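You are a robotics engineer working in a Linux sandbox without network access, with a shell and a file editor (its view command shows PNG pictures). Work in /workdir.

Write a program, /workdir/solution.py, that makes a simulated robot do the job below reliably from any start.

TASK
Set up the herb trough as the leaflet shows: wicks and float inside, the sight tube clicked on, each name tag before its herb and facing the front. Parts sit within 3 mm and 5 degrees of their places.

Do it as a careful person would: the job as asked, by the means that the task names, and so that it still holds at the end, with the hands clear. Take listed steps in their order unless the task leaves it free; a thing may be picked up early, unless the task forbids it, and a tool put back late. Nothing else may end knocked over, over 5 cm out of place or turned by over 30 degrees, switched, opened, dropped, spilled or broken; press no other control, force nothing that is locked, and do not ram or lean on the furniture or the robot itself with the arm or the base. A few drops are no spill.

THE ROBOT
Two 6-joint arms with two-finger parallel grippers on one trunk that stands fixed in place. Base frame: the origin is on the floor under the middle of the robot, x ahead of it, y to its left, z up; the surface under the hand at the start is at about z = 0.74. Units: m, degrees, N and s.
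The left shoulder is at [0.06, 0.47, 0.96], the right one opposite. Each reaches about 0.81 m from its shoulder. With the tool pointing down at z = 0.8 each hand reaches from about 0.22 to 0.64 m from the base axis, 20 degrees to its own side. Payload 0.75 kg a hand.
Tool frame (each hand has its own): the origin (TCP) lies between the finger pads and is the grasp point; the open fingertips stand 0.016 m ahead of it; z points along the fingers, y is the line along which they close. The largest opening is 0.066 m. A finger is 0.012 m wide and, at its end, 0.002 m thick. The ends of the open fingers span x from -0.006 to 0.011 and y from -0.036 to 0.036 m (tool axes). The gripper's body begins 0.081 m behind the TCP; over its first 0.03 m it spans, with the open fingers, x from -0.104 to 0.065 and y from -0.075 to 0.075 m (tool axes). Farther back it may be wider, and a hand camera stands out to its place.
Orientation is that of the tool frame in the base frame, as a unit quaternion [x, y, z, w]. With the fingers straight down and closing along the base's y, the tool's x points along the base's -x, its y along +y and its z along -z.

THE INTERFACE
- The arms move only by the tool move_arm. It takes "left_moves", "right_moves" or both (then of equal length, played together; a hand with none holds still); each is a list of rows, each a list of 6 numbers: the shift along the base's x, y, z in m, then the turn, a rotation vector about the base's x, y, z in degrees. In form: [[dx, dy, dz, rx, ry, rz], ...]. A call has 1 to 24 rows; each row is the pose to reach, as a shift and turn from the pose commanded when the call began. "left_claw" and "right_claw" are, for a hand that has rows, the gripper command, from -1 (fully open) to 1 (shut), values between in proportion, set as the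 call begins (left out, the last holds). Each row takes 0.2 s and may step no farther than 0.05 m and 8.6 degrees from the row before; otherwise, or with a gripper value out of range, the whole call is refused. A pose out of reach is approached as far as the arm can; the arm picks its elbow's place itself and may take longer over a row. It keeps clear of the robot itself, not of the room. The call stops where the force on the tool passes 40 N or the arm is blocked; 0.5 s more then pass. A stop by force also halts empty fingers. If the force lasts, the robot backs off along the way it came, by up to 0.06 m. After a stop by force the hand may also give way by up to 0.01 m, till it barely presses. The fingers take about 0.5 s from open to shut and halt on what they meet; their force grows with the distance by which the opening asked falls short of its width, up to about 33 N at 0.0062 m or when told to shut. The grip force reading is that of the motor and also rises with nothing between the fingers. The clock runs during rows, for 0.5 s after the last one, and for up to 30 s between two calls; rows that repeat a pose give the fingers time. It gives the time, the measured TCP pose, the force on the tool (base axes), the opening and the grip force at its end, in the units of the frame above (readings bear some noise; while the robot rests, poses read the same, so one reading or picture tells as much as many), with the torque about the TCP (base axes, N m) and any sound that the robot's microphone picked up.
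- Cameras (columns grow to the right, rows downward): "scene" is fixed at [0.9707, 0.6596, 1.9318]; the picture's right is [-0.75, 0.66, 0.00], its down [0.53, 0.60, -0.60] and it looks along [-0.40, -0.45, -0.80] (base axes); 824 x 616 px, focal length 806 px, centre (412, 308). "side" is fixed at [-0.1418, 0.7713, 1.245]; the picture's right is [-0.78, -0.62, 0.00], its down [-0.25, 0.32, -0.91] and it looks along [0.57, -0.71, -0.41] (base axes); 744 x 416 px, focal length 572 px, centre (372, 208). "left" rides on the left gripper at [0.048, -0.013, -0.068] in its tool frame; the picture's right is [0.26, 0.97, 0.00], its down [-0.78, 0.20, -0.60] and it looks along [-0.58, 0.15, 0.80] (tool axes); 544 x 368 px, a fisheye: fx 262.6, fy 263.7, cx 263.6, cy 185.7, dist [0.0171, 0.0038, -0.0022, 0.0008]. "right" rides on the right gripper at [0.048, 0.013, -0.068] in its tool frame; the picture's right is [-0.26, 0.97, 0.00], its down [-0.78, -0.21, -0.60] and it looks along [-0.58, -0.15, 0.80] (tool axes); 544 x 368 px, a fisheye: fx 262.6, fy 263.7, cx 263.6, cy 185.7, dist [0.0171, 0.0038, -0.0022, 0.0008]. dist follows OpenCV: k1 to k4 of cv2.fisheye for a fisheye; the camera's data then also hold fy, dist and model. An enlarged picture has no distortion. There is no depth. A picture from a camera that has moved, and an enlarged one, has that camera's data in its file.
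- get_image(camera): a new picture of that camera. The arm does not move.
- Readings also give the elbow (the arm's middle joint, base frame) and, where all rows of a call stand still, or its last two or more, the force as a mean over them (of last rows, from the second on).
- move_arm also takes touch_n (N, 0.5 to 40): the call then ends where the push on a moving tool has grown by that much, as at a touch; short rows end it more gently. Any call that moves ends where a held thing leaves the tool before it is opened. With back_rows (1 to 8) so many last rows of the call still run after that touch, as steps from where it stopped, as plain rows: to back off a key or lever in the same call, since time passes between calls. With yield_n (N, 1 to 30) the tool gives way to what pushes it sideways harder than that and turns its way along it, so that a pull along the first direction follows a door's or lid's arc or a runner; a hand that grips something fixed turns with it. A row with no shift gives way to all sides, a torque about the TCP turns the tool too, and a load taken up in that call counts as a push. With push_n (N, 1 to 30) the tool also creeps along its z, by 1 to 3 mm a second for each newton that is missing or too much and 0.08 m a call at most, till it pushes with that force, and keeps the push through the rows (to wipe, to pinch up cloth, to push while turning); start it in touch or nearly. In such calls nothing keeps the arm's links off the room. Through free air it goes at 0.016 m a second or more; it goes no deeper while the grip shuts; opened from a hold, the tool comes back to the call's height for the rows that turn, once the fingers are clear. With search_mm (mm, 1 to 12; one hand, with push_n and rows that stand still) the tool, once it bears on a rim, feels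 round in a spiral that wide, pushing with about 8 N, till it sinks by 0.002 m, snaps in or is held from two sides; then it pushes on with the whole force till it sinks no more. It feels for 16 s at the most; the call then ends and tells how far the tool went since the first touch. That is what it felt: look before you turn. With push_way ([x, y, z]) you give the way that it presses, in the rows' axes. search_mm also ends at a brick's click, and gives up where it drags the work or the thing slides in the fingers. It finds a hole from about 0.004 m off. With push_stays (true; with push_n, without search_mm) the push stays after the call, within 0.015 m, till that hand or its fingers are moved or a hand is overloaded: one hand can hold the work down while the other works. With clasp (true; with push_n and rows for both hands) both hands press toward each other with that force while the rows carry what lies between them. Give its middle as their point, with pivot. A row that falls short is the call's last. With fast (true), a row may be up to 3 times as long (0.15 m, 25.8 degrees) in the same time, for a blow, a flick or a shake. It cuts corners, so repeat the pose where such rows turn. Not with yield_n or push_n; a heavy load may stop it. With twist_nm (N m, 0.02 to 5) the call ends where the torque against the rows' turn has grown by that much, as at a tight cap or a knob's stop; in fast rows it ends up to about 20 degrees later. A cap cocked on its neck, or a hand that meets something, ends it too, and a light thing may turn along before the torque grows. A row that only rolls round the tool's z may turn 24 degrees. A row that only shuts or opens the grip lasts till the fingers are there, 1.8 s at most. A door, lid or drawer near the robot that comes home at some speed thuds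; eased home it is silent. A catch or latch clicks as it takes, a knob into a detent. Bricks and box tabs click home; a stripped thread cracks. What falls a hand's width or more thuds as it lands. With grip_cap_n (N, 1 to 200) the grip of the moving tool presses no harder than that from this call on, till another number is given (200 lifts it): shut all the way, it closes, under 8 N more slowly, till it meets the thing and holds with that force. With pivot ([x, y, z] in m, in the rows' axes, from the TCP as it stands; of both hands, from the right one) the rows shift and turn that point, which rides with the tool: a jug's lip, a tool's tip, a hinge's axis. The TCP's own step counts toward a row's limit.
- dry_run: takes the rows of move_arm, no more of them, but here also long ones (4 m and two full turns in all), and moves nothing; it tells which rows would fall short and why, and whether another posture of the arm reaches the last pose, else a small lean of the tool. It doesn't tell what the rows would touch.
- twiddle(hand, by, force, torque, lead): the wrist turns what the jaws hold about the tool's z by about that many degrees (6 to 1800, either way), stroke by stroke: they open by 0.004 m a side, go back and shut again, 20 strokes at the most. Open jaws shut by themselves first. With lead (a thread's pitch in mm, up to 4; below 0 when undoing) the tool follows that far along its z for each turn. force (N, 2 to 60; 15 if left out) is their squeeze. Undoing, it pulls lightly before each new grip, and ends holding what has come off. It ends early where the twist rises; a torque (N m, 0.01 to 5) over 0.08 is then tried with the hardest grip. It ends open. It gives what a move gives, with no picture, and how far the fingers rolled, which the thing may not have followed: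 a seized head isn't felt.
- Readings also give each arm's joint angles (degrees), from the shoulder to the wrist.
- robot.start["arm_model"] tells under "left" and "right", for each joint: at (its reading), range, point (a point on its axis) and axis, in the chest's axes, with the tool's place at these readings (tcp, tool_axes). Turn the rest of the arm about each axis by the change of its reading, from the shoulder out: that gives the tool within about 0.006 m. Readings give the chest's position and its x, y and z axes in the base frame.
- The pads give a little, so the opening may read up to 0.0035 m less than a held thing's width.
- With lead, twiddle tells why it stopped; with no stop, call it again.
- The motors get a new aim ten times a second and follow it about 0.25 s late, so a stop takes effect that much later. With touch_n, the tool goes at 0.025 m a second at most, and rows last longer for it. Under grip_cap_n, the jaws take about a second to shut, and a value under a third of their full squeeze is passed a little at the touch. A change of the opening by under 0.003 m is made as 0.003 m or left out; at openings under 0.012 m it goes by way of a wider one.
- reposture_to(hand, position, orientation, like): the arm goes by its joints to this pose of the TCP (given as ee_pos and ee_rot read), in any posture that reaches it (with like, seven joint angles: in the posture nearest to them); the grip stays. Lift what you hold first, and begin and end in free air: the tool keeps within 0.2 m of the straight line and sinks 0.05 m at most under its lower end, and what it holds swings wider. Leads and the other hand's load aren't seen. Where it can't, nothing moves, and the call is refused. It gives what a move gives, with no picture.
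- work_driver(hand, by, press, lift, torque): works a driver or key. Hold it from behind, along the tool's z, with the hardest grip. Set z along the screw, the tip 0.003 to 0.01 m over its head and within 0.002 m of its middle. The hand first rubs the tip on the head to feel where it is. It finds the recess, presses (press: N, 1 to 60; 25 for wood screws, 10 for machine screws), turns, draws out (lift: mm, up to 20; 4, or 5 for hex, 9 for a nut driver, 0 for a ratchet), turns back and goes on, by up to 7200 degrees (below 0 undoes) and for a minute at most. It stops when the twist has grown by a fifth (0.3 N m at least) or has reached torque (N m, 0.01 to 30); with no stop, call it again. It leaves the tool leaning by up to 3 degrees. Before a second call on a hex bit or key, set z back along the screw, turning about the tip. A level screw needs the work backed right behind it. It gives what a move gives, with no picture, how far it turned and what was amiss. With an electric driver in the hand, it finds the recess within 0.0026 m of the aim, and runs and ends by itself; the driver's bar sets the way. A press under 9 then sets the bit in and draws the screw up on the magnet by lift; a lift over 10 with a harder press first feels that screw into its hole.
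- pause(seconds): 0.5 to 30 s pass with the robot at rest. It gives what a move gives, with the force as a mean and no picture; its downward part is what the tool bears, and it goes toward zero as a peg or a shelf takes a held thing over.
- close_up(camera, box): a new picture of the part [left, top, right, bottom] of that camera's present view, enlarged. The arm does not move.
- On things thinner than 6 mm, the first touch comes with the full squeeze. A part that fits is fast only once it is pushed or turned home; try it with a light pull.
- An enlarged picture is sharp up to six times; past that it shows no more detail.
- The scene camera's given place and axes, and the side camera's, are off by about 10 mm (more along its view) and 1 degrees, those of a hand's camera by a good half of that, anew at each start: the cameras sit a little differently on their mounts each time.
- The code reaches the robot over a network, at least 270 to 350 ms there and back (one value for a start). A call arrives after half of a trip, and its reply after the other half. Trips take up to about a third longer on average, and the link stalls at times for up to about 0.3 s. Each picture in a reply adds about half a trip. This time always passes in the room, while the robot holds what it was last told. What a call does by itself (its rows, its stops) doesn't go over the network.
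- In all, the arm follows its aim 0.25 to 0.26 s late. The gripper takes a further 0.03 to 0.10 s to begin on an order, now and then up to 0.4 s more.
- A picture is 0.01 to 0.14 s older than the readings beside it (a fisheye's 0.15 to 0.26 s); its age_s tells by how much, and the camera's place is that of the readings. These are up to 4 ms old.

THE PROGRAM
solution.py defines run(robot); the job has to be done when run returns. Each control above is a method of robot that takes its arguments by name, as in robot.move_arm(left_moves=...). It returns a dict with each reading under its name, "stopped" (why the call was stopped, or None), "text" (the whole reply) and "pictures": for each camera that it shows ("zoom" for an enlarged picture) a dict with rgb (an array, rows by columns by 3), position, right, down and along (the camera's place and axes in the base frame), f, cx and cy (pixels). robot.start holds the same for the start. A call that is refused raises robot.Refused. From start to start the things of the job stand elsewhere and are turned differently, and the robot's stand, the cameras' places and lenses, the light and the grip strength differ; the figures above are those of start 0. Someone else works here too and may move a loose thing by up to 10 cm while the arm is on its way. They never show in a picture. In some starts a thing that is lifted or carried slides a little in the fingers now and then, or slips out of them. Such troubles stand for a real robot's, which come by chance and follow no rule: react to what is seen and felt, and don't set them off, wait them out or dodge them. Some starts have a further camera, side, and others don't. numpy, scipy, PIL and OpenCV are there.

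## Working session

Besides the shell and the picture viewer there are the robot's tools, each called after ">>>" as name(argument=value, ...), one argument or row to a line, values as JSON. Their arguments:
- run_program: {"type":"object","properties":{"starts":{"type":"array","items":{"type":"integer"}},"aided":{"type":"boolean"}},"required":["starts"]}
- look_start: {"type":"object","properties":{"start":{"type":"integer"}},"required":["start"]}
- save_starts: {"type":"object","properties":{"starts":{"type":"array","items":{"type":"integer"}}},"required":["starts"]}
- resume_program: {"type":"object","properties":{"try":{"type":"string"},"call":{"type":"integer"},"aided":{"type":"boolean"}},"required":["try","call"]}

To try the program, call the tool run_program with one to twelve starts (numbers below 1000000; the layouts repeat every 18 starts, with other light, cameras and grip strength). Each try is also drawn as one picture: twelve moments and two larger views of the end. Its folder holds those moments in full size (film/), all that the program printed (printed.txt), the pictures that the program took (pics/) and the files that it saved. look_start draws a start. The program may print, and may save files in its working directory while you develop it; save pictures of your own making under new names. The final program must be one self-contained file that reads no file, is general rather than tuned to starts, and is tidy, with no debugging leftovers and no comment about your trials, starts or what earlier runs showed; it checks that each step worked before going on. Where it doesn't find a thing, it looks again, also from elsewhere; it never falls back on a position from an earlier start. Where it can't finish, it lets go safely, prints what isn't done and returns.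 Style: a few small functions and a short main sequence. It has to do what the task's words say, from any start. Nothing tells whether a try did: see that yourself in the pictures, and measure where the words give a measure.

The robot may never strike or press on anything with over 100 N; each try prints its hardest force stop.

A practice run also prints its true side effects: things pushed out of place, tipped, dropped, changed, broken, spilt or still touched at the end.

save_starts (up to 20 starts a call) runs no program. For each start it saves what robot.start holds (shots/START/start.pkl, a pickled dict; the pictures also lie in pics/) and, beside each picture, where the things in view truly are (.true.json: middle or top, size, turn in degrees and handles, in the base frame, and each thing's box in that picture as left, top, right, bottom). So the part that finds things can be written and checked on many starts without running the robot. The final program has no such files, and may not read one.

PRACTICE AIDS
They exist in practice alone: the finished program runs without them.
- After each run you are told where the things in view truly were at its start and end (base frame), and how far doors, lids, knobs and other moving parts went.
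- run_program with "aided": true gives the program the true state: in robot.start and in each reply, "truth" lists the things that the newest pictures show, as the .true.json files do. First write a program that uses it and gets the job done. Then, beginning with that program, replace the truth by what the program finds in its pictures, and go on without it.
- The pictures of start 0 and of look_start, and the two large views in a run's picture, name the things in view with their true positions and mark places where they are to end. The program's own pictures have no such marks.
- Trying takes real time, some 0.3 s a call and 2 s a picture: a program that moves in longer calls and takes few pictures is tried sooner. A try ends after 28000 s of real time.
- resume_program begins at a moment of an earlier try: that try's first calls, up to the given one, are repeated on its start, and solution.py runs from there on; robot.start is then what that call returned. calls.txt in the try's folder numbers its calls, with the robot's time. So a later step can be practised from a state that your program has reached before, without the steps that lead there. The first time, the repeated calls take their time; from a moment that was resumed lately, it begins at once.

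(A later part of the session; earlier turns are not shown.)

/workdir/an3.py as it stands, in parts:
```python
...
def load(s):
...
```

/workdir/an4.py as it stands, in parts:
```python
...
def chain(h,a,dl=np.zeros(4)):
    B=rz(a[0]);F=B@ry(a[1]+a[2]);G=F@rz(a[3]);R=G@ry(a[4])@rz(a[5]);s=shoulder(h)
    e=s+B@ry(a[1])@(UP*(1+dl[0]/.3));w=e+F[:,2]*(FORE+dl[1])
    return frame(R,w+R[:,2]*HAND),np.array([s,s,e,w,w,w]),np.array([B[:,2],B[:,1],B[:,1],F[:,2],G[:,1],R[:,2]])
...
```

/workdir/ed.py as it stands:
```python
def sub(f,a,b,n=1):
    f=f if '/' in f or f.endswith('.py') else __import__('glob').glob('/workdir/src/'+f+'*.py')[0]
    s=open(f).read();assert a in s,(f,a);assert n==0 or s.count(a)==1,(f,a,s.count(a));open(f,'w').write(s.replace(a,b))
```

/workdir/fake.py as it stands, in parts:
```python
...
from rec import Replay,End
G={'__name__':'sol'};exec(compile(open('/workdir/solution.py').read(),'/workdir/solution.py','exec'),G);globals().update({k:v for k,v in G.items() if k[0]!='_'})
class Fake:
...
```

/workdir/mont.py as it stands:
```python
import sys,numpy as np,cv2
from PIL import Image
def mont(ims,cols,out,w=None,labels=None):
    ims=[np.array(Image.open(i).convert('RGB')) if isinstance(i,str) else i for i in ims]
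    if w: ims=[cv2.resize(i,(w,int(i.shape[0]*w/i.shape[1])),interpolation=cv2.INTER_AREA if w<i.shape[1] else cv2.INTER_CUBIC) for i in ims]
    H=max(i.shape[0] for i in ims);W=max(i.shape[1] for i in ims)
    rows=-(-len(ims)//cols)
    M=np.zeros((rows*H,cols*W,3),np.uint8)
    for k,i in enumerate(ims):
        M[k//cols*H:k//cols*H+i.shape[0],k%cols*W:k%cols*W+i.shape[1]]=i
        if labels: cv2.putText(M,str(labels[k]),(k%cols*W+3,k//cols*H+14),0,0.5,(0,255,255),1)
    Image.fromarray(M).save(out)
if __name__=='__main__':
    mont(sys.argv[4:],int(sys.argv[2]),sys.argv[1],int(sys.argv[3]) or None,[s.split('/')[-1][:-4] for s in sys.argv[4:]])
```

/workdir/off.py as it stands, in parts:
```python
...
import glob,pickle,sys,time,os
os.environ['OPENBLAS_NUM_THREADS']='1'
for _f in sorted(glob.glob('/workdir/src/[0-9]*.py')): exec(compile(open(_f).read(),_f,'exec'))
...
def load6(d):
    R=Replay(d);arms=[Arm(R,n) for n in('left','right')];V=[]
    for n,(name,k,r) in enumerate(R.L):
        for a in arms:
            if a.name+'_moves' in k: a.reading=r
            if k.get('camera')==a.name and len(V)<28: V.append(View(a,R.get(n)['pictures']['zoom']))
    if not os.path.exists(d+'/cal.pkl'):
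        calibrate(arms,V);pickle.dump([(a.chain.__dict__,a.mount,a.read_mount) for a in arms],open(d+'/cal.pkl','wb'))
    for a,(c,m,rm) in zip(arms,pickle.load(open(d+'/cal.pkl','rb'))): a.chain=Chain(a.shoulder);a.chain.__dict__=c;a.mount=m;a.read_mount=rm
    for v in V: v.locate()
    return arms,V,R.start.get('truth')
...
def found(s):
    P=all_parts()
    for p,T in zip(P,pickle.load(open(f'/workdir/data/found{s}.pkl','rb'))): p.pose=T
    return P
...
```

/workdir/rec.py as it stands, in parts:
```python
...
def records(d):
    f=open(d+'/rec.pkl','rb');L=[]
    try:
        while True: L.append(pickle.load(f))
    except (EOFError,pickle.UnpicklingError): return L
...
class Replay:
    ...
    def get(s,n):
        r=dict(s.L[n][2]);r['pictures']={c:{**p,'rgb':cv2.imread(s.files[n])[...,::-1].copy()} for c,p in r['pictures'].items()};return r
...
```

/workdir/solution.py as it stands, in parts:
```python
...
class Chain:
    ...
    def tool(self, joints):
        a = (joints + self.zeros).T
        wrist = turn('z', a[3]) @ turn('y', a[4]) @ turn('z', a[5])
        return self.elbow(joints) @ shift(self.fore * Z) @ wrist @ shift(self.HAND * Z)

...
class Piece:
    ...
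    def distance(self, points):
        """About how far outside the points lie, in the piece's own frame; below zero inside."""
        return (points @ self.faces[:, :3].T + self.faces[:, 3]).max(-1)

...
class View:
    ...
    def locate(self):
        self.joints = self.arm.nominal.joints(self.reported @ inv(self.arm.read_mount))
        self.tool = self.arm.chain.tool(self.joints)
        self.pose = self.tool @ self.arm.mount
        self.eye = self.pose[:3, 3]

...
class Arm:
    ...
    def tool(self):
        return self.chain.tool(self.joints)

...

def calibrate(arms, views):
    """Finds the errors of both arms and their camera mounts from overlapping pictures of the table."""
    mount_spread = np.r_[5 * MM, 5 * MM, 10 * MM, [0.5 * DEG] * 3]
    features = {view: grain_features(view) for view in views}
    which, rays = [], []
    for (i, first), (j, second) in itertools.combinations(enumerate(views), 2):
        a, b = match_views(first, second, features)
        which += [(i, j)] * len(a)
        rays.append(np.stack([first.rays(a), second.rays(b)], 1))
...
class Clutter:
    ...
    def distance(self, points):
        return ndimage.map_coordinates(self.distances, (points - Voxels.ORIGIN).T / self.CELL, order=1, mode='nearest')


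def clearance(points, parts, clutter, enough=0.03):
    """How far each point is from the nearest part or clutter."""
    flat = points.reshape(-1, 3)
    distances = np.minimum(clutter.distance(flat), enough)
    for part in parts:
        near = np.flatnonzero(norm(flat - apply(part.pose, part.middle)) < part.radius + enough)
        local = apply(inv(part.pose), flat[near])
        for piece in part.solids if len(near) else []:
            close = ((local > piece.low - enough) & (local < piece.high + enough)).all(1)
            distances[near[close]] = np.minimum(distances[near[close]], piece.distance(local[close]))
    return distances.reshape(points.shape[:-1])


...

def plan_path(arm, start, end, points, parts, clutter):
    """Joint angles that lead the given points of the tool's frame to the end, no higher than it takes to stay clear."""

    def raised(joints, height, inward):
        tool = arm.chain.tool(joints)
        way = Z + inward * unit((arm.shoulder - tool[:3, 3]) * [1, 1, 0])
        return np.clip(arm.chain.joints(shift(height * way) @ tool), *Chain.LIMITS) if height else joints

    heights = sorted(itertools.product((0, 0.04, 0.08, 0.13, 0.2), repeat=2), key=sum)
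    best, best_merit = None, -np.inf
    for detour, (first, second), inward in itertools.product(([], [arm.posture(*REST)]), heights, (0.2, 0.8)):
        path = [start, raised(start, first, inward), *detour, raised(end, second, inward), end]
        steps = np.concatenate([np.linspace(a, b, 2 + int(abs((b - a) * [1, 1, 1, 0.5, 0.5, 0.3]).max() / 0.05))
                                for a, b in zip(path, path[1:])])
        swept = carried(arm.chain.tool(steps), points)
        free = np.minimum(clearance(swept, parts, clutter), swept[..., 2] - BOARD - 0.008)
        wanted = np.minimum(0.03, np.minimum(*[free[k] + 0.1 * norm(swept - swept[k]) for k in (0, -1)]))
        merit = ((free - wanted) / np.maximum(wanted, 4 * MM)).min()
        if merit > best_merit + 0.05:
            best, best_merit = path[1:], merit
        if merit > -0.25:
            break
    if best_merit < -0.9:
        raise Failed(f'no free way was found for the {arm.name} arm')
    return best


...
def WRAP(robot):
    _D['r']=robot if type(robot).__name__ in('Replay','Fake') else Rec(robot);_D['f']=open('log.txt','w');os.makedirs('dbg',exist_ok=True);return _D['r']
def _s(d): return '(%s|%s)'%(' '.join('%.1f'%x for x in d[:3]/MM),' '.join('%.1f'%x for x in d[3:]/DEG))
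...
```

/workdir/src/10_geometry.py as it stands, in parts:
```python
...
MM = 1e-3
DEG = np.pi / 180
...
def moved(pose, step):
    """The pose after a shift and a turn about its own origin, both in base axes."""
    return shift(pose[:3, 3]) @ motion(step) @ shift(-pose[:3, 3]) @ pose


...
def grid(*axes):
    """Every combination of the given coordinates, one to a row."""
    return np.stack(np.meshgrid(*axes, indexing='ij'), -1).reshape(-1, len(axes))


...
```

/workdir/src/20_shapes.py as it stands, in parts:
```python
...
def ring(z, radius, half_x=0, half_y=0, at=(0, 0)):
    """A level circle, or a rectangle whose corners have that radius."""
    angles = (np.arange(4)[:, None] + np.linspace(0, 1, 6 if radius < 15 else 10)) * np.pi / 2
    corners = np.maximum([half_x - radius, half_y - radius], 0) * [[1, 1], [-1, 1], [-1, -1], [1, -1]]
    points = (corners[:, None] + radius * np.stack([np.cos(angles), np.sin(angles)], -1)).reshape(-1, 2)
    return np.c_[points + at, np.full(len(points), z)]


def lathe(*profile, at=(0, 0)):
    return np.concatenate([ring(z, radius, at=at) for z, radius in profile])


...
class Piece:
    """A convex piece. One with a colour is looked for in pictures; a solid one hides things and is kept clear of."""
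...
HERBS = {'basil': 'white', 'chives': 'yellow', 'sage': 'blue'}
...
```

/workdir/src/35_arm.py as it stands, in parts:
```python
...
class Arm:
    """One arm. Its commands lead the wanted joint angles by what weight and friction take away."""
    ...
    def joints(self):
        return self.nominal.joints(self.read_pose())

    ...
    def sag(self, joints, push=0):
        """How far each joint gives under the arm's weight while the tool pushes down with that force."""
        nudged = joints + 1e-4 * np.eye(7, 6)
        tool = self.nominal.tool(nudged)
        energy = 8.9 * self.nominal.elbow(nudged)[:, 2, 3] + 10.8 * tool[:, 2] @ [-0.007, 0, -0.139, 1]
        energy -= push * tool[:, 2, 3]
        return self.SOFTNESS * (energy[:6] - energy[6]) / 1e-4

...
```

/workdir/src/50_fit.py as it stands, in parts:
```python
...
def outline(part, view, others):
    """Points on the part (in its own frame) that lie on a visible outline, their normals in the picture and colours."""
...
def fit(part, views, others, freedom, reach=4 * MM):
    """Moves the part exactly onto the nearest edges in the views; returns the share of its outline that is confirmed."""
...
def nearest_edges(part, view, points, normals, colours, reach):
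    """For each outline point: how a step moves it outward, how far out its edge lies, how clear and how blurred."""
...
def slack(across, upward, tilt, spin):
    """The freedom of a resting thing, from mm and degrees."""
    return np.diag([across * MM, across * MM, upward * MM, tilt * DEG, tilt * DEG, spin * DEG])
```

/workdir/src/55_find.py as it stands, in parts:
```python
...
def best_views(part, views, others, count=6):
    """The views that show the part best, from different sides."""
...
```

```bash
cd /workdir && sed -n '/plan float/,$p' runs/010_start3/log.txt; echo; sed -n '/plan deck/,$p' runs/010_start0/log.txt | head -32
```

```text
#121 232s plan float 2.0 [('l', 4, 41, [0.455, -0.134, 0.748])] cpu 23
#125 244s   confirm float 0.95 (0.6 0.9 -0.1|-0.0 0.0 0.2)
#128 250s   grip gap 3.5 32.9
#130 252s   hold float 0.95 (0.3 0.9 0.8|-0.7 0.1 0.5)
#133 259s   hold float 0.94 (0.3 0.2 -0.6|-0.0 0.3 -0.0)
#133 259s   confirm trough 0.92 (-0.9 1.7 -0.0|0.0 0.0 -0.2)
#135 262s   hold float 0.96 (0.0 -0.0 -0.4|-0.0 0.3 0.0)
#135 262s   confirm trough 0.57 (1.2 -2.6 -0.0|0.0 0.0 0.2)
#140 269s   above (-0.0 0.5 14.9|0.2 0.1 -0.1) [-8. 11.  0.] 
#141 270s   down (0.9 -0.4 11.9|-0.0 -0.2 -0.1) [-5.  7.  7.] 
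#142 272s   down (-0.3 0.8 0.5|0.3 0.2 -0.1) [ 1. -1.  3.] 
#146 278s   confirm float 0.89 (-1.4 2.0 -0.0|-0.0 -0.0 0.1)
#146 278s plan deck 1.3 [('l', 31, 26, [0.434, -0.015, 0.801])] cpu 23
#149 286s   confirm deck 0.98 (0.2 0.1 -0.2|-0.1 0.1 0.2)
#154 294s   grip gap 29.7 32.6
#156 296s   hold deck 0.96 (0.1 -0.3 0.1|-0.1 -0.0 0.1)
#158 301s   hold deck 0.92 (0.2 0.0 -0.3|0.3 0.3 0.2)
#158 301s   confirm trough 0.00 (0.0 0.0 0.0|0.0 0.0 0.0)
#160 303s   hold deck 0.92 (0.0 -0.0 -0.1|0.1 -0.1 0.0)
#160 303s   confirm trough 0.00 (0.0 0.0 0.0|0.0 0.0 0.0)
#164 308s   above (-0.3 0.1 36.2|0.0 0.5 -0.1) [-2.  3. -2.] 
#165 310s   down (-0.1 -0.3 27.1|0.2 0.5 -0.3) [ 0. -0.  1.] 
#166 312s   down (0.6 0.8 -4.6|0.6 0.3 -0.2) [-3.  7.  4.] 
#170 318s   confirm deck 0.49 (-0.9 0.4 -0.8|-0.2 0.4 -0.5)
#170 318s plan sight tube 2.0 [('l', 22, 41, [0.455, -0.134, 0.818])] cpu 24
#172 324s   confirm sight tube 0.96 (-0.7 0.8 -0.0|-0.1 -0.1 -0.2)
#177 332s   grip gap 19.9 32.9
#179 334s   hold sight tube 0.96 (-1.2 -0.5 0.1|0.1 -1.0 -0.1)
#181 339s   hold sight tube 0.96 (0.3 0.1 -0.1|-0.1 0.4 0.1)
#181 339s   confirm deck 0.62 (-2.4 2.1 -0.1|0.1 0.0 -0.7)
#183 341s   hold sight tube 0.96 (-0.0 -0.0 0.0|-0.0 0.0 0.0)
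#183 341s   confirm deck 0.63 (1.1 0.9 -0.1|0.1 -0.0 -0.5)
#186 345s   above (-0.3 0.0 21.2|0.2 -0.0 0.1) [ 1. -2. -4.] 
#187 347s   down (-0.1 -1.2 14.7|-0.3 -0.2 0.1) [ 2. -3.  3.] 
#188 350s   down (0.8 -3.1 2.9|-0.4 -0.4 -0.4) [ 0.  1. 20.] 
#192 355s   confirm sight tube 0.24 (-0.4 -0.9 0.0|0.0 0.0 0.2)
#192 355s plan basil pot 1.4 [('r', 58, 30, [0.452, 0.087, 0.779])] cpu 24
#196 369s   confirm basil pot 0.81 (0.1 -0.8 0.1|-0.0 0.0 0.0)
#198 374s   grip gap 57.0 33.3
#200 375s   hold basil pot 0.79 (-0.3 0.3 0.1|-0.1 -0.2 0.1)
#203 384s   hold basil pot 0.81 (0.4 0.1 -2.9|-0.0 0.3 -0.0)
#203 384s   confirm deck 0.85 (0.2 -3.0 -0.4|-0.2 0.1 0.0)
#205 386s   hold basil pot 0.77 (0.1 0.1 -0.7|0.0 -0.0 -0.0)
#205 386s   confirm deck 0.96 (0.1 0.2 -0.2|-0.1 0.1 0.0)
#206 388s   above (-0.2 -0.2 38.7|0.4 -0.2 -0.1) [-1. -1.  2.] 
#207 389s   down (0.1 0.2 30.3|0.2 -0.1 -0.2) [1. 2. 2.] 
#208 392s   down (0.3 2.0 2.3|0.7 -0.2 -0.4) [-8. -9.  6.] 
#212 397s   confirm basil pot 0.34 (-0.8 -1.9 -0.0|0.0 -0.0 0.0)
#212 397s plan chives pot 1.0 [('r', 58, 10, [0.448, 0.004, 0.779])] cpu 26
#215 407s   confirm chives pot 0.94 (0.0 -0.1 0.1|-0.0 0.0 0.1)
#217 411s   grip gap 56.3 32.5
#219 413s   hold chives pot 0.95 (0.4 0.1 0.9|0.0 -0.2 0.0)
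#222 421s   hold chives pot 0.93 (0.3 0.3 0.3|-0.2 0.2 0.1)
#222 421s   confirm deck 0.79 (2.9 2.4 -0.3|-0.0 -0.0 1.1)
#224 423s   hold chives pot 0.91 (-0.0 -0.0 0.1|0.0 0.0 0.0)
#224 423s   confirm deck 0.80 (0.1 -0.1 -0.3|-0.0 -0.0 0.1)
#232 434s   above (-0.0 -0.7 37.2|0.0 -0.0 -0.0) [14. 16. -0.] 
#233 436s   down (-0.5 -1.4 27.7|-0.1 0.0 -0.0) [-3. -3.  0.] 
#234 438s   down (0.1 -0.3 -1.4|-0.0 -0.0 -0.3) [-6. -7.  6.] 
#238 443s   confirm chives pot 0.53 (1.4 -0.1 0.0|-0.0 0.0 -0.0)
#238 443s plan sage pot 1.0 [('r', 58, -1, [0.449, -0.074, 0.78])] cpu 28
#240 451s   confirm sage pot 0.90 (-0.0 -0.4 0.1|-0.0 0.0 -0.0)
#244 458s   grip gap 57.0 33.5
#246 460s   hold sage pot 0.94 (0.7 0.0 0.2|0.1 0.6 0.0)
#248 465s   hold sage pot 0.88 (0.7 0.1 0.3|0.0 0.6 0.0)
#248 465s   confirm deck 0.80 (0.4 0.0 -0.2|0.1 -0.1 0.1)
#250 467s   hold sage pot 0.88 (-0.1 -0.0 0.1|0.0 -0.1 0.0)
#250 467s   confirm deck 0.79 (-0.2 -0.1 -0.2|0.1 -0.1 0.1)
#252 470s   above (-0.6 -0.2 39.6|-0.1 0.1 0.1) [2. 2. 3.] 
#253 472s   down (-0.5 0.2 33.4|0.2 0.0 0.1) [1. 2. 1.] 
#254 474s   down (-1.6 -1.9 -2.0|-0.4 0.3 0.2) [-5. -4.  2.] 
#258 480s   confirm sage pot 0.41 (-1.7 -2.8 0.0|0.0 -0.0 -0.0)
#258 480s plan basil tag 6.0 [('r', 44, -6, [0.397, 0.008, 0.8]), ('l', 44, -6, [0.399, 0.088, 0.799])] cpu 30
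#260 485s   confirm basil tag 0.96 (-0.1 -0.1 -0.2|0.0 -0.1 0.6)
#264 492s   grip gap 42.7 33.0
#266 493s   hold basil tag 0.77 (-0.5 0.0 0.2|-0.1 -1.3 0.2)
#269 503s   hold basil tag 0.77 (-0.0 0.0 -0.0|-0.0 0.1 0.0)
#269 503s   confirm deck 0.93 (0.1 -0.8 -0.3|-0.1 -0.0 -0.0)
#271 504s   hold basil tag 0.77 (-0.0 0.0 -0.0|-0.0 0.0 0.0)
#271 504s   confirm deck 0.88 (-0.3 0.1 -0.1|0.0 -0.0 0.0)
#273 508s   above (0.6 -0.6 14.9|0.1 0.1 -0.3) [ 8. 10.  0.] 
#274 509s   down (-0.3 -0.0 5.3|0.3 0.2 -0.4) [2. 2. 3.] 
#275 511s   down (0.0 0.6 -0.5|0.6 0.1 -0.4) [2. 5. 9.] 
#279 515s   confirm basil tag 0.92 (0.2 0.2 -0.1|-0.0 0.0 0.1)
#279 515s plan basil tag 3.0 [('l', 44, -6, [0.398, 0.087, 0.799])] cpu 30
#284 532s   confirm basil tag 0.92 (0.5 0.2 -0.1|0.0 0.0 -0.8)
#289 540s   grip gap 42.7 33.0
#291 542s   hold basil tag 0.78 (-0.5 -0.2 0.4|0.2 -1.2 -0.1)
#293 544s   hold basil tag 0.78 (0.5 -0.1 1.0|-0.1 -0.6 0.4)
#293 544s   confirm deck 0.98 (0.7 0.4 -0.0|0.0 -0.0 -0.2)
#295 546s   hold basil tag 0.78 (-0.1 -0.1 0.2|0.1 0.0 0.1)
#295 546s   confirm deck 0.98 (-0.3 -0.1 0.1|0.1 -0.0 -0.1)
#297 549s   above (0.5 0.1 16.2|0.0 -0.0 -0.0) [ 2. -3. -2.] 
#298 551s   down (0.4 -0.4 8.8|0.0 0.1 0.1) [ 0. -2.  3.] 
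#299 552s   down (0.4 -0.6 1.4|-0.1 0.1 -0.1) [ 0. -0.  6.] 
#303 557s   confirm basil tag 0.96 (-0.2 -0.0 -0.1|0.0 0.1 -0.2)
#303 557s plan chives tag 3.0 [('r', 44, -6, [0.397, 0.008, 0.8])] cpu 31
#307 568s   confirm chives tag 0.96 (-0.0 -0.3 -0.2|0.0 -0.1 0.3)
#312 577s   grip gap 42.7 33.2
#314 579s   hold chives tag 0.93 (-1.4 0.0 -0.4|-0.1 -1.5 0.2)
#317 587s   hold chives tag 0.90 (-0.0 0.0 0.0|-0.1 -0.1 0.1)
#317 587s   confirm deck 0.93 (-0.1 -0.5 -0.1|0.0 0.0 0.2)
#319 589s   hold chives tag 0.83 (-0.0 0.0 -0.0|-0.0 0.1 0.0)
#319 589s   confirm deck 0.83 (-0.4 -0.1 -0.1|0.1 -0.0 -0.0)
#327 600s   above (-0.4 0.7 17.3|0.2 -0.1 -0.0) [-2. -3.  2.] 
#328 602s   down (-0.3 -0.2 8.8|0.0 0.1 -0.3) [1. 1. 2.] 
#329 604s   down (-0.6 -0.6 1.3|0.1 -0.0 -0.1) [2. 3. 3.] 
#333 608s   confirm chives tag 0.92 (-0.7 -1.0 -0.1|0.0 0.0 0.5)
#333 608s plan sage tag 3.0 [('r', 44, 6, [0.395, -0.073, 0.801])] cpu 32
#336 617s   confirm sage tag 0.87 (-0.3 0.1 -0.2|0.0 -0.1 0.7)
#340 624s   grip gap 42.7 32.8
#342 626s   hold sage tag 0.81 (-0.8 0.1 0.3|-0.1 -1.5 0.1)
#344 630s   hold sage tag 0.75 (0.4 0.0 -0.3|-0.0 1.1 0.0)
#344 630s   confirm deck 0.91 (-0.4 -0.1 -0.2|0.2 -0.0 -0.6)
#346 632s   hold sage tag 0.55 (0.3 -0.0 -0.3|0.0 1.0 -0.1)
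#346 632s   confirm deck 0.97 (0.1 -0.2 -0.1|0.1 0.0 0.1)
#354 643s   above (-0.4 0.4 14.5|0.3 0.0 0.0) [ 6.  7. -0.] 
#355 644s   down (0.2 -1.1 8.3|0.1 -0.1 -0.3) [2. 1. 3.] 
#356 646s   down (0.0 -1.1 1.6|0.1 -0.1 -0.2) [1. 2. 2.] 
#360 651s   confirm sage tag 0.92 (0.0 -1.0 -0.1|0.0 -0.0 -0.0)

#176 318s plan deck 1.7 [('l', 31, 10, [0.492, -0.009, 0.801])] cpu 24
#179 328s   confirm deck 0.99 (0.5 0.1 0.4|-0.0 0.0 0.2)
#183 334s   grip gap 29.8 32.2
#185 336s   hold deck 0.91 (-1.2 -0.6 -1.5|1.1 0.5 0.0)
#187 341s   hold deck 0.94 (-0.3 -0.1 0.1|-0.1 -0.2 -0.4)
#187 341s   confirm trough 0.00 (0.0 0.0 0.0|0.0 0.0 0.0)
#189 343s   hold deck 0.97 (0.0 -0.0 0.0|-0.0 0.0 -0.0)
#189 343s   confirm trough 0.00 (0.0 0.0 0.0|0.0 0.0 0.0)
#197 353s   above (1.5 -0.0 36.1|0.0 -0.2 0.1) [ 7. -6. -3.] 
#198 355s   down (1.0 -0.8 31.2|-0.3 -0.3 -0.1) [ 3. -2.  1.] 
#199 357s   down (1.3 -1.8 6.2|-0.5 -0.8 -0.3) [-1.  2.  6.] 
#203 362s   confirm deck 0.80 (2.1 -2.0 0.2|-0.2 0.0 0.2)
#203 362s plan sight tube 2.0 [('l', 22, 0, [0.258, 0.0, 0.74]), ('r', 22, 0, [0.525, -0.127, 0.818])] cpu 25
#205 368s   confirm sight tube 0.98 (0.9 -0.7 0.1|0.1 -0.1 1.7)
#209 375s   grip gap 20.6 32.9
#211 377s   hold sight tube 0.96 (-1.7 -0.6 -1.1|0.4 -0.2 -0.0)
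#214 384s   hold sight tube 0.96 (-0.1 -0.0 0.1|-0.1 0.1 -0.0)
#216 386s   hold sight tube 0.96 (0.0 0.0 0.0|-0.0 0.0 -0.0)
#217 388s   above (-0.1 0.5 3.1|0.2 0.2 -0.1) [-4.  8.  2.] 
#218 391s   down (-0.0 -0.5 -0.3|0.1 0.1 -0.2) [-2.  2. 20.] 
#222 395s   confirm sight tube 0.95 (1.0 -2.5 -0.1|0.0 -0.1 2.0)
#222 395s plan sight tube 1.0 [('r', 22, 0, [0.525, -0.127, 0.818])] cpu 25
#225 406s   confirm sight tube 0.94 (0.1 1.6 -0.0|-0.0 0.0 0.7)
#230 414s   grip gap 20.6 33.0
#232 415s   hold sight tube 0.87 (-0.8 0.8 -1.1|-1.0 -0.3 -0.0)
#235 424s   hold sight tube 0.96 (0.2 0.1 -0.3|-0.3 0.0 0.0)
#235 424s   confirm deck 0.88 (-1.2 0.8 0.1|-0.2 -0.0 -0.3)
#237 426s   hold sight tube 0.93 (0.1 0.0 -0.1|-0.2 0.0 0.0)
#237 426s   confirm deck 0.97 (0.3 -0.1 0.1|-0.1 -0.0 -0.3)
#243 434s   above (-0.6 -0.4 22.1|-0.1 0.1 -0.0) [-13.  -8.  -1.] 
#244 435s   down (-0.3 -1.2 13.4|-0.3 0.2 0.0) [-2. -1.  2.] 
#245 438s   down (0.8 -0.3 2.4|-0.4 -0.2 0.1) [-0.  1. 25.] ['heard: snap']
```

View /workdir/runs/010_start3/film.png

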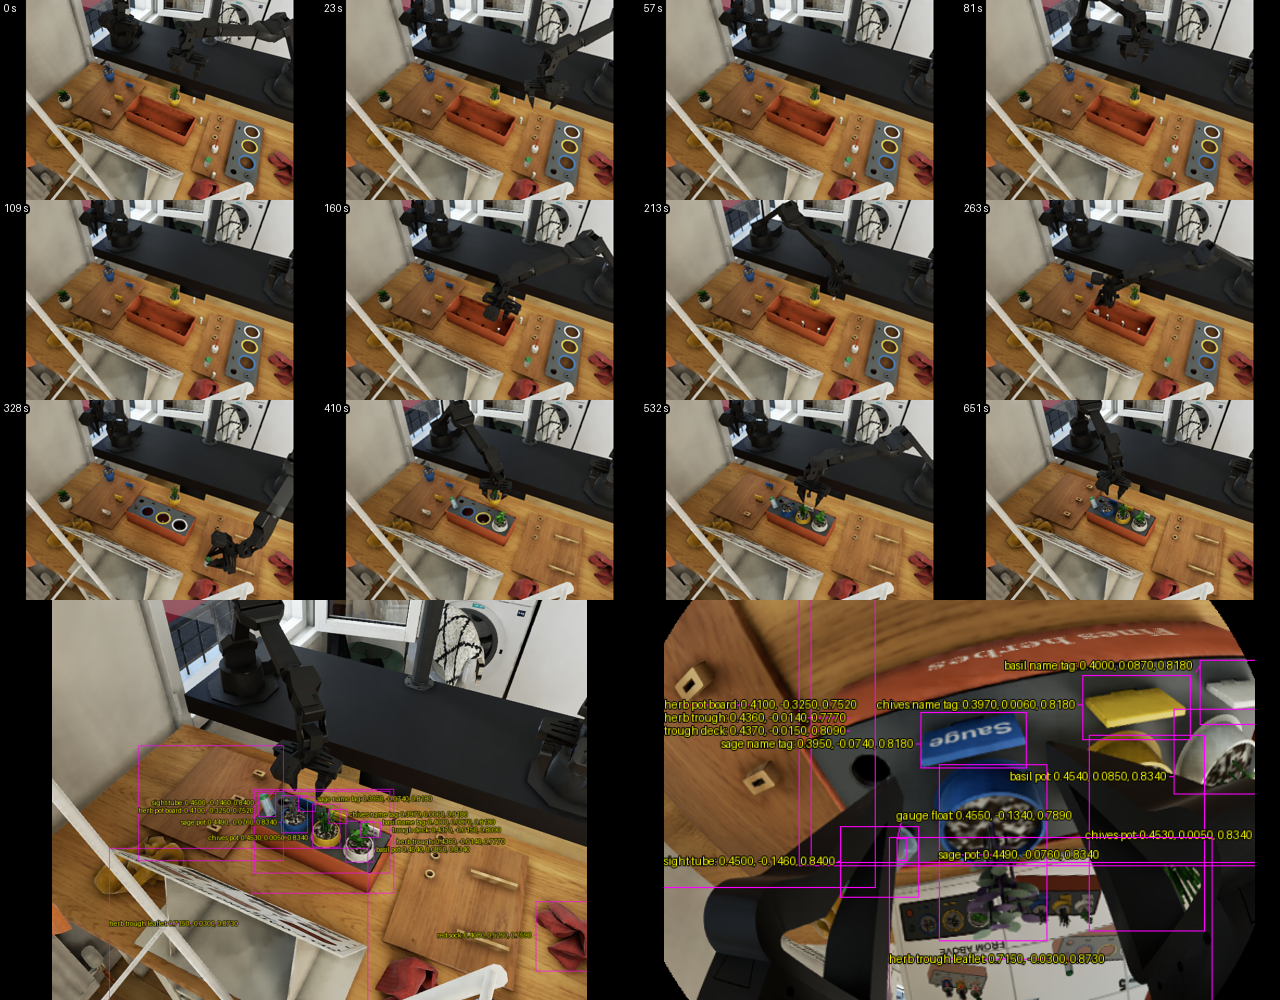

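```bash
cd /workdir && python3 mont.py v/a.png 4 440 runs/010_start3/dbg/{158_hold,170_confirm,183_confirm,212_confirm,238_confirm,258_confirm,266_hold,346_hold}.jpg; python3 - <<'E'
from rec import records
L=records('runs/010_start0')
print(L[197][2]['truth'][0])
last=None
for n in range(195,252):
    t=[(x['name'],x['centre'],x.get('yaw'),x.get('tilt')) for x in L[n][2].get('truth') or [] if x['name'] in('trough deck','herb trough')]
    if t and t!=last: print(n,t);last=t
import json,glob
for s in range(18):
    f=glob.glob(f'shots/{s}/pics/*scene*.true.json')
    T=json.load(open(f[0]));T=T if isinstance(T,list) else T.get('things',T)
    print(s,[(x['name'],x.get('yaw'),x.get('tilt')) for x in T if (x.get('tilt') or 0)>5 and 'leaflet' not in x['name'] or 'tag' in x['name'] and abs(x['yaw']+90)>12])
E
```

```text
{'name': 'herb trough', 'centre': [0.494, -0.008, 0.777], 'size': [0.3, 0.124, 0.075], 'yaw': -86.0, 'tilt': 0, 'foot_top_z': [0.74, 0.815]}
195 [('herb trough', [0.494, -0.008, 0.777], -86.0, 0), ('trough deck', [0.492, -0.008, 0.844], -87.0, 0)]
196 [('herb trough', [0.494, -0.008, 0.777], -86.0, 0), ('trough deck', [0.493, -0.007, 0.846], -86.0, 0)]
197 [('herb trough', [0.494, -0.008, 0.777], -86.0, 0), ('trough deck', [0.494, -0.009, 0.849], -86.0, 1)]
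198 [('herb trough', [0.494, -0.008, 0.777], -86.0, 0), ('trough deck', [0.494, -0.009, 0.843], -87.0, 1)]
199 [('herb trough', [0.494, -0.008, 0.777], -86.0, 0), ('trough deck', [0.495, -0.01, 0.818], -87.0, 5)]
200 [('herb trough', [0.494, -0.008, 0.777], -86.0, 0), ('trough deck', [0.494, -0.009, 0.82], -87.0, 4)]
201 [('herb trough', [0.494, -0.008, 0.777], -86.0, 0), ('trough deck', [0.495, -0.01, 0.814], -87.0, 2)]
246 [('herb trough', [0.494, -0.008, 0.777], -86.0, 0), ('trough deck', [0.496, -0.009, 0.815], -86.0, 2)]
247 [('herb trough', [0.494, -0.008, 0.777], -86.0, 0), ('trough deck', [0.496, -0.009, 0.814], -86.0, 2)]
0 []
1 [('wick stick', -7.0, 90)]
2 [('wick stick', -99.0, 90)]
3 []
4 []
5 [('basil pot', -18.0, 90), ('sage pot', -173.0, 90)]
6 []
7 [('chives pot', 172.0, 90)]
8 []
9 []
10 []
11 []
12 [('chives pot', -4.0, 90)]
13 []
14 [('wick stick', -3.0, 90)]
15 []
16 [('basil pot', -174.0, 90)]
17 [('wick stick', 164.0, 105), ('sage pot', -178.0, 90)]
```

View /workdir/v/a.png

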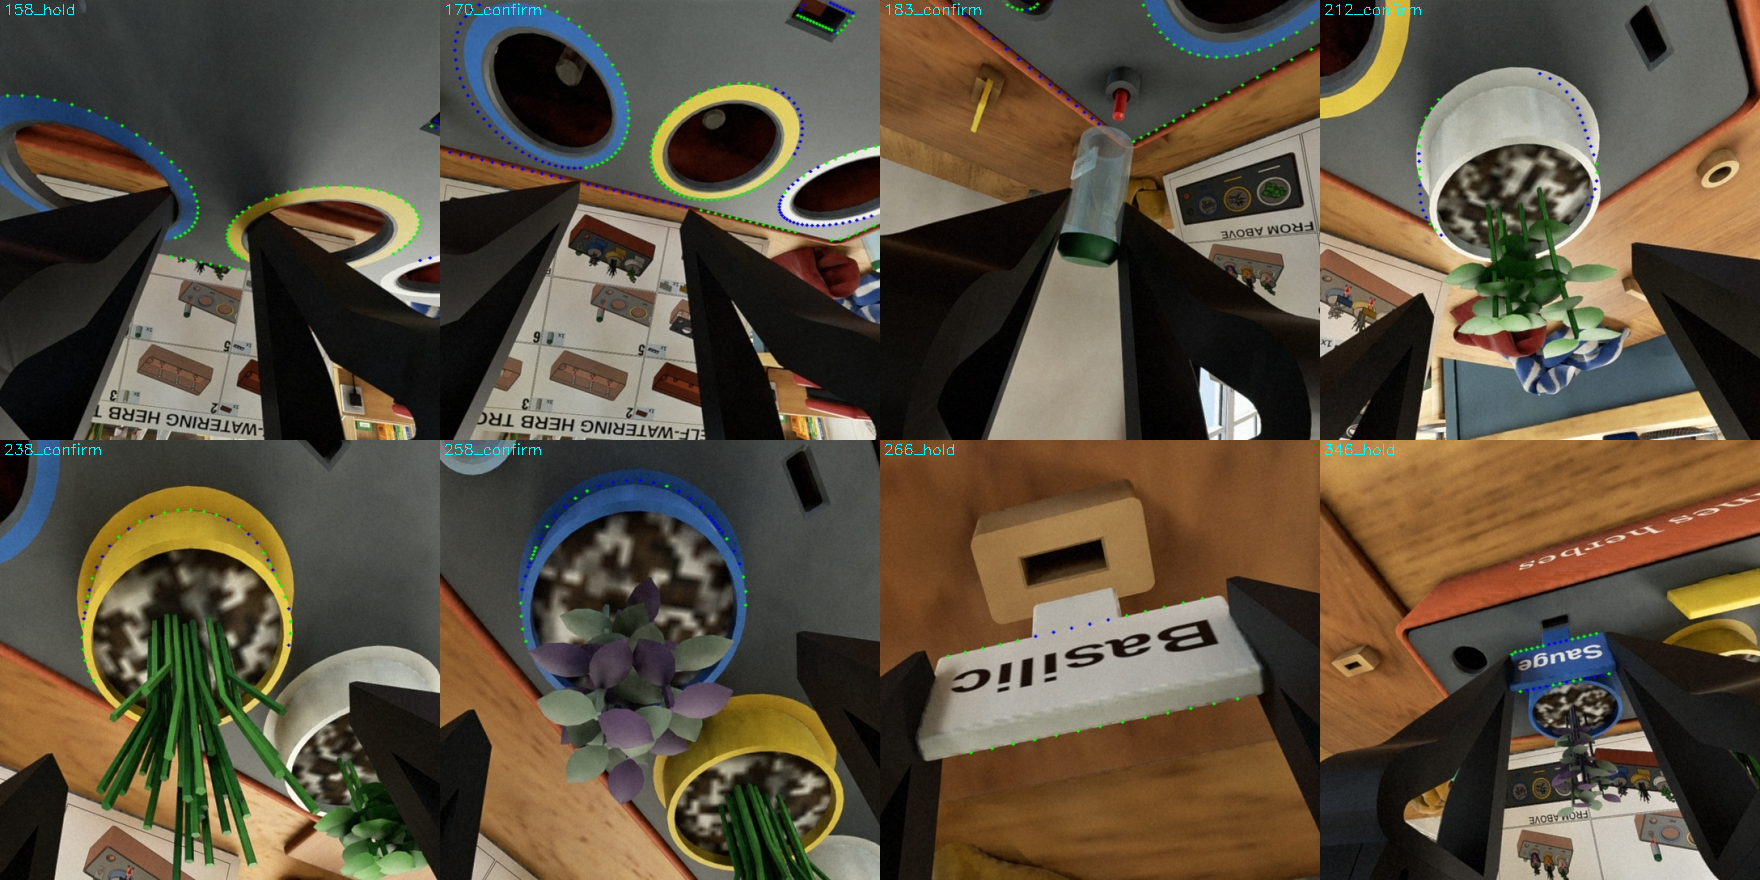

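```bash
cd /workdir && sed -n '/plan basil pot/,/plan basil tag/p' runs/010_start0/log.txt; sed -n '/plan basil pot/,/plan basil tag/p' runs/010_start8/log.txt; cat > replay.py <<'E'
# dev only: replays a recorded run through its own solution.py up to call N; leaves the globals in G
import sys,os,pickle
os.environ['OPENBLAS_NUM_THREADS']='1'
sys.path.insert(0,'/workdir')
from rec import Replay,End
def replay(d,n,hook=None):
    d=os.path.abspath(d);G={'__name__':'sol'};exec(compile(open(d+'/solution.py').read(),d+'/solution.py','exec'),G)
    R=Replay(d);R.L=R.L[:n+1];o='/tmp/replay_'+d.split('/')[-1];os.makedirs(o,exist_ok=True);os.chdir(o)
    def cal(arms,V):
        for a,(c,m,rm) in zip(arms,pickle.load(open(d+'/cal.pkl','rb'))): a.chain=G['Chain'](a.shoulder);a.chain.__dict__=c;a.mount=m;a.read_mount=rm
        for v in V: v.locate()
    G['calibrate']=cal
    if hook: hook(G)
    try: G['run'](R)
    except End: pass
    os.chdir('/workdir');return G
E
python3 - <<'E'
from replay import *
import numpy as np
np.set_printoptions(precision=3,suppress=True,linewidth=200)
def hook(G):
    pp=G['plan_path']
    def f(arm,start,end,points,parts,clutter):
        try: return pp(arm,start,end,points,parts,clutter)
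        except G['Failed']:
            for q in start,end:
                T=arm.chain.tool(q);print(arm.name,np.degrees(q),T[:3,3])
                for h in 0,.02,.04,.08,.13:
                    P=G['apply'](T,points)+[0,0,h];c=G['clearance'](P,parts,clutter);k=c.argmin();print('  ',h,c[k].round(4),points[k],clutter.distance(P).min().round(4))
            raise End
    G['plan_path']=f
replay('runs/010_start0',260,hook)
E
```

```text
#249 443s plan basil pot 1.9 [('r', 58, 34, [0.502, 0.09, 0.779])] cpu 25
#249 443s plan chives pot 1.2 [('r', 58, 19, [0.506, 0.01, 0.78])] cpu 27
#249 443s plan sage pot 1.0 [('r', 58, 9, [0.511, -0.07, 0.782])] cpu 28
#249 443s plan basil tag 1.7 [('r', 4, 34, [0.448, 0.087, 0.802])] cpu 29
#249 436s plan basil pot 1.1 [('r', 58, 20, [0.464, 0.043, 0.779])] cpu 24
#249 436s plan chives pot 1.0 [('r', 58, 5, [0.461, -0.037, 0.779])] cpu 25
#249 436s plan sage pot 1.0 [('r', 58, 0, [0.459, -0.117, 0.779])] cpu 26
#249 436s plan basil tag 1.1 [('r', 4, 15, [0.409, 0.044, 0.802])] cpu 28
right [  33.964   50.81    38.628    7.666   89.129 -144.22 ] [ 0.522 -0.126  0.904]
   0 0.0193 [ 0.002 -0.017  0.016] 0.1277
   0.02 0.03 [-0.026  0.025 -0.072] 0.134
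   0.04 0.03 [-0.026  0.025 -0.072] 0.1403
   0.08 0.03 [-0.026  0.025 -0.072] 0.1529
   0.13 0.03 [-0.026  0.025 -0.072] 0.1688
right [  -4.768   20.766  116.66    62.884   36.157 -100.041] [ 0.489 -0.387  0.836]
   0 -0.0059 [ 0.002 -0.018  0.008] 0.0701
   0.02 -0.0067 [ 0.005 -0.017  0.016] 0.0701
   0.04 -0.0027 [ 0.008 -0.017  0.016] 0.0701
   0.08 0.03 [-0.026  0.025 -0.072] 0.0701
   0.13 0.03 [-0.026  0.025 -0.072] 0.0784
```

```bash
cd /workdir && python3 - <<'E'
from ed import sub
sub('20',"ring(74.3, 7, 149.7, 61.7)], solid=False)]","ring(74.3, 7, 149.7, 61.7)], solid=False),\n                  Piece('dark', ring(74.3, 5, 146, 58))]")
sub('20',"Piece(None, lathe((56, 12), (78, 24), (108, 24), (114, 16)))])","Piece('dark', ring(56.1, 26.5)),\n                                         Piece(None, lathe((56, 12), (78, 24), (108, 24), (114, 16)))])")
sub('20',"Piece(None, grid([-7, 7], [-2, 2], [0, 13]))","Piece(HERBS[herb], grid([-7, 7], [-2, 2], [0, 13]))")
E
cat > t_piece.py <<'E'
from off import *
for s in sys.argv[1:]:
    arms,V,tr=load6(f'runs/006_start{s}');P=found(s)
    for p in P:
        if p.name=='wick':continue
        O=[o for o in P if o is not p];ch=best_views(p,V,O);sh=fit(p,ch,O,slack(2,2,.5,2));R={}
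        for v in ch:
            a,n,c=outline(p,v,O)
            if not len(a):continue
            sl,m,cl,b=nearest_edges(p,v,a,n,c,2*MM)
            for k in set(c): R.setdefault(k,[]).append(np.c_[m,cl][c==k])
        print(s,p.name,'%.2f'%sh,{str(k):(len(r),round(float((r[:,1]>.4).mean()),2),round(float(np.median(r[r[:,1]>.4,0])/MM),2)) for k,r in ((k,np.concatenate(x)) for k,x in R.items())})
E
python3 t_piece.py 3 8 0
```

```text
3 trough 0.87 {'dark': (1404, 0.99, -0.38), 'light': (862, 1.0, 0.32), 'clay': (662, 0.98, -0.46)}
3 deck 0.97 {'any': (202, 1.0, 0.04), 'yellow': (311, 1.0, 0.12), 'blue': (344, 0.97, 0.1), 'white': (269, 0.95, 0.1), 'dark': (452, 1.0, 0.08), 'grey': (639, 1.0, -0.19)}
3 basil pot 0.94 {'white': (364, 0.94, 0.52), 'dark': (217, 1.0, -0.21)}
3 chives pot 0.97 {'yellow': (194, 0.99, 0.21), 'dark': (122, 1.0, -0.04)}
3 sage pot 0.90 {'blue': (213, 1.0, 0.18), 'dark': (130, 0.78, 0.16)}
3 basil tag 0.84 {'white': (389, 0.89, 0.04)}
3 chives tag 0.86 {'yellow': (391, 0.95, -0.02)}
3 sage tag 0.83 {'blue': (321, 0.88, -0.26)}
3 float 0.98 {'red': (223, 0.99, -0.28), 'white': (228, 1.0, -0.0)}
3 sight tube 0.96 {'any': (243, 1.0, 0.08), 'green': (249, 1.0, 0.11)}
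8 trough 0.90 {'dark': (1429, 0.97, -0.18), 'light': (885, 0.99, 0.16), 'clay': (646, 0.99, -0.37)}
8 deck 0.97 {'any': (160, 1.0, 0.01), 'yellow': (258, 1.0, 0.08), 'blue': (235, 1.0, 0.04), 'white': (263, 0.99, 0.04), 'dark': (470, 0.99, -0.06), 'grey': (596, 1.0, -0.17)}
8 basil pot 0.95 {'white': (366, 0.95, 0.36), 'dark': (217, 1.0, -0.01)}
8 chives pot 0.97 {'yellow': (319, 1.0, 0.2), 'dark': (183, 1.0, 0.03)}
8 sage pot 0.91 {'blue': (200, 1.0, 0.05), 'dark': (113, 0.95, 0.04)}
8 basil tag 0.87 {'white': (389, 0.9, -0.03)}
8 chives tag 0.76 {'yellow': (332, 0.85, -0.16)}
8 sage tag 0.82 {'blue': (390, 0.9, -0.24)}
8 float 0.97 {'red': (196, 1.0, 0.05), 'white': (189, 1.0, 0.01)}
8 sight tube 0.97 {'any': (212, 1.0, 0.05), 'green': (214, 1.0, 0.2)}
0 trough 0.89 {'dark': (1600, 0.99, -0.49), 'light': (930, 1.0, 0.35), 'clay': (739, 0.98, -0.21)}
0 deck 0.99 {'any': (202, 1.0, 0.16), 'yellow': (275, 1.0, 0.21), 'blue': (361, 1.0, 0.08), 'white': (226, 0.98, 0.22), 'dark': (432, 1.0, -0.01), 'grey': (645, 0.98, -0.05)}
0 basil pot 0.97 {'white': (339, 1.0, 0.54), 'dark': (203, 1.0, -0.24)}
0 chives pot 0.92 {'yellow': (228, 0.95, 0.23), 'dark': (140, 0.99, -0.06)}
0 sage pot 0.87 {'blue': (246, 1.0, 0.35), 'dark': (145, 0.82, 0.04)}
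0 basil tag 0.82 {'white': (389, 0.9, 0.01)}
0 chives tag 0.74 {'yellow': (193, 0.81, -0.08)}
0 sage tag 0.79 {'blue': (318, 0.87, -0.09)}
0 float 0.94 {'red': (294, 1.0, -0.38), 'white': (242, 0.98, -0.06)}
0 sight tube 0.95 {'any': (230, 1.0, 0.06), 'green': (250, 1.0, -0.01)}
```

```bash
cd /workdir && cat > t_lag.py <<'E'
from off import *
R=Replay(sys.argv[1]);arms={n:Arm(R,n) for n in('left','right')};rng=[tuple(map(int,a.split('-'))) for a in sys.argv[2:]]
for n,(name,k,r) in enumerate(R.L):
    for h,a in arms.items():
        if h+'_moves' in k:
            q0=a.joints;c0=a.nominal.joints(a.command);a.command=moved(a.command,np.array(k[h+'_moves'][-1])*[1,1,1,DEG,DEG,DEG]);a.reading=r;q=a.joints;c=a.nominal.joints(a.command)
            if any(lo<=n<=hi for lo,hi in rng): print(n,len(k[h+'_moves']),'moved',(q-q0)/DEG,'lag',(c-a.sag(q)-q)/DEG)
E
python3 t_lag.py runs/010_start3 221-234 345-356
```

```text
221 3 moved [  0.03  11.4  -14.15  -0.13   2.54   0.19] lag [-0.01  1.4  -1.69  0.19  0.48 -0.23]
223 2 moved [-0.02  1.51 -2.4   0.23  0.62 -1.53] lag [ 0.    1.7  -2.31  0.11  0.81  0.06]
225 2 moved [-0.03  1.16  1.41  0.15 -1.64  0.4 ] lag [ 0.01  0.7  -0.54  0.    0.05  0.32]
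226 2 moved [ 0.03 -0.37 -0.8  -0.2   0.14 -0.33] lag [ 0.01 -0.76 -1.24 -0.15  0.54  0.04]
227 2 moved [ 0.    0.22 -0.9  -0.09  1.07  0.31] lag [-0.01 -1.13  0.97  0.27 -0.98  0.24]
228 2 moved [-0.03 -0.14  0.15  0.43 -0.47  0.03] lag [ 0.02  0.26 -0.79 -0.06  0.31 -0.24]
229 2 moved [-0.    0.05  0.07 -0.29  0.04 -0.35] lag [ 0.08 -1.29  1.15 -0.14 -0.55  0.01]
230 2 moved [ 0.05 -0.11  0.15  0.17  0.64  0.05] lag [-0.06  0.13 -0.56  0.06 -0.05  0.29]
231 2 moved [-0.01  0.02 -0.13 -0.18 -0.83  0.19] lag [-0.01 -0.   -0.29 -0.11  0.1   0.19]
232 2 moved [-0.03 -0.72  2.05  0.06 -1.22 -0.11] lag [ 0.02 -0.58 -0.69  0.08  0.7  -0.07]
233 3 moved [ 0.01  0.1   1.6  -0.06 -1.55  0.08] lag [-0.03  0.97 -0.4   0.01  0.32  0.17]
234 8 moved [ 0.02  1.33  3.02 -0.04 -4.47  0.4 ] lag [-0.04  1.1   0.71 -0.06 -0.13  0.1 ]
345 2 moved [ 0.34 -0.32  2.09 -0.55 -2.79  1.09] lag [ 0.49 -1.07  0.55 -0.44  0.09  0.83]
347 2 moved [ 0.43 -0.09  1.33 -1.26 -1.85  1.49] lag [ 0.44 -0.96  0.9  -0.18 -0.46  0.27]
348 2 moved [ 0.03 -0.09  0.15  0.2   0.08 -0.27] lag [ 0.05 -0.13  0.06  0.14  0.07 -0.44]
349 2 moved [-0.01 -0.05  0.01  0.15 -0.31 -0.52] lag [ 0.09 -0.16  0.2  -0.01 -0.12  0.01]
350 2 moved [-0.    0.06  0.29 -0.25 -0.08  0.67] lag [ 0.46 -0.    0.61 -0.21 -0.26  0.24]
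351 2 moved [-0.04 -0.01  0.09  0.2  -0.67 -0.23] lag [ 0.14 -0.19  0.1   0.02  0.2  -0.24]
352 2 moved [ 0.04 -0.08  0.14 -0.01  0.51 -0.18] lag [ 0.05 -0.14  0.05  0.12 -0.07 -0.18]
353 2 moved [ 0.    0.03 -0.04  0.11 -0.49  0.08] lag [ 0.09 -0.24  0.23 -0.21  0.05  0.37]
354 2 moved [ 0.03 -0.02  0.11 -0.08 -0.    0.07] lag [ 0.06 -0.19  0.08 -0.28  0.29  0.07]
355 3 moved [-0.05  0.43  0.51 -0.27 -0.83  0.42] lag [ 0.14  0.7   0.63 -0.01 -0.33  0.07]
356 3 moved [-0.01  0.54  0.41 -0.01 -0.95  0.01] lag [ 0.1   0.62  0.7  -0.31 -0.2   0.48]
```

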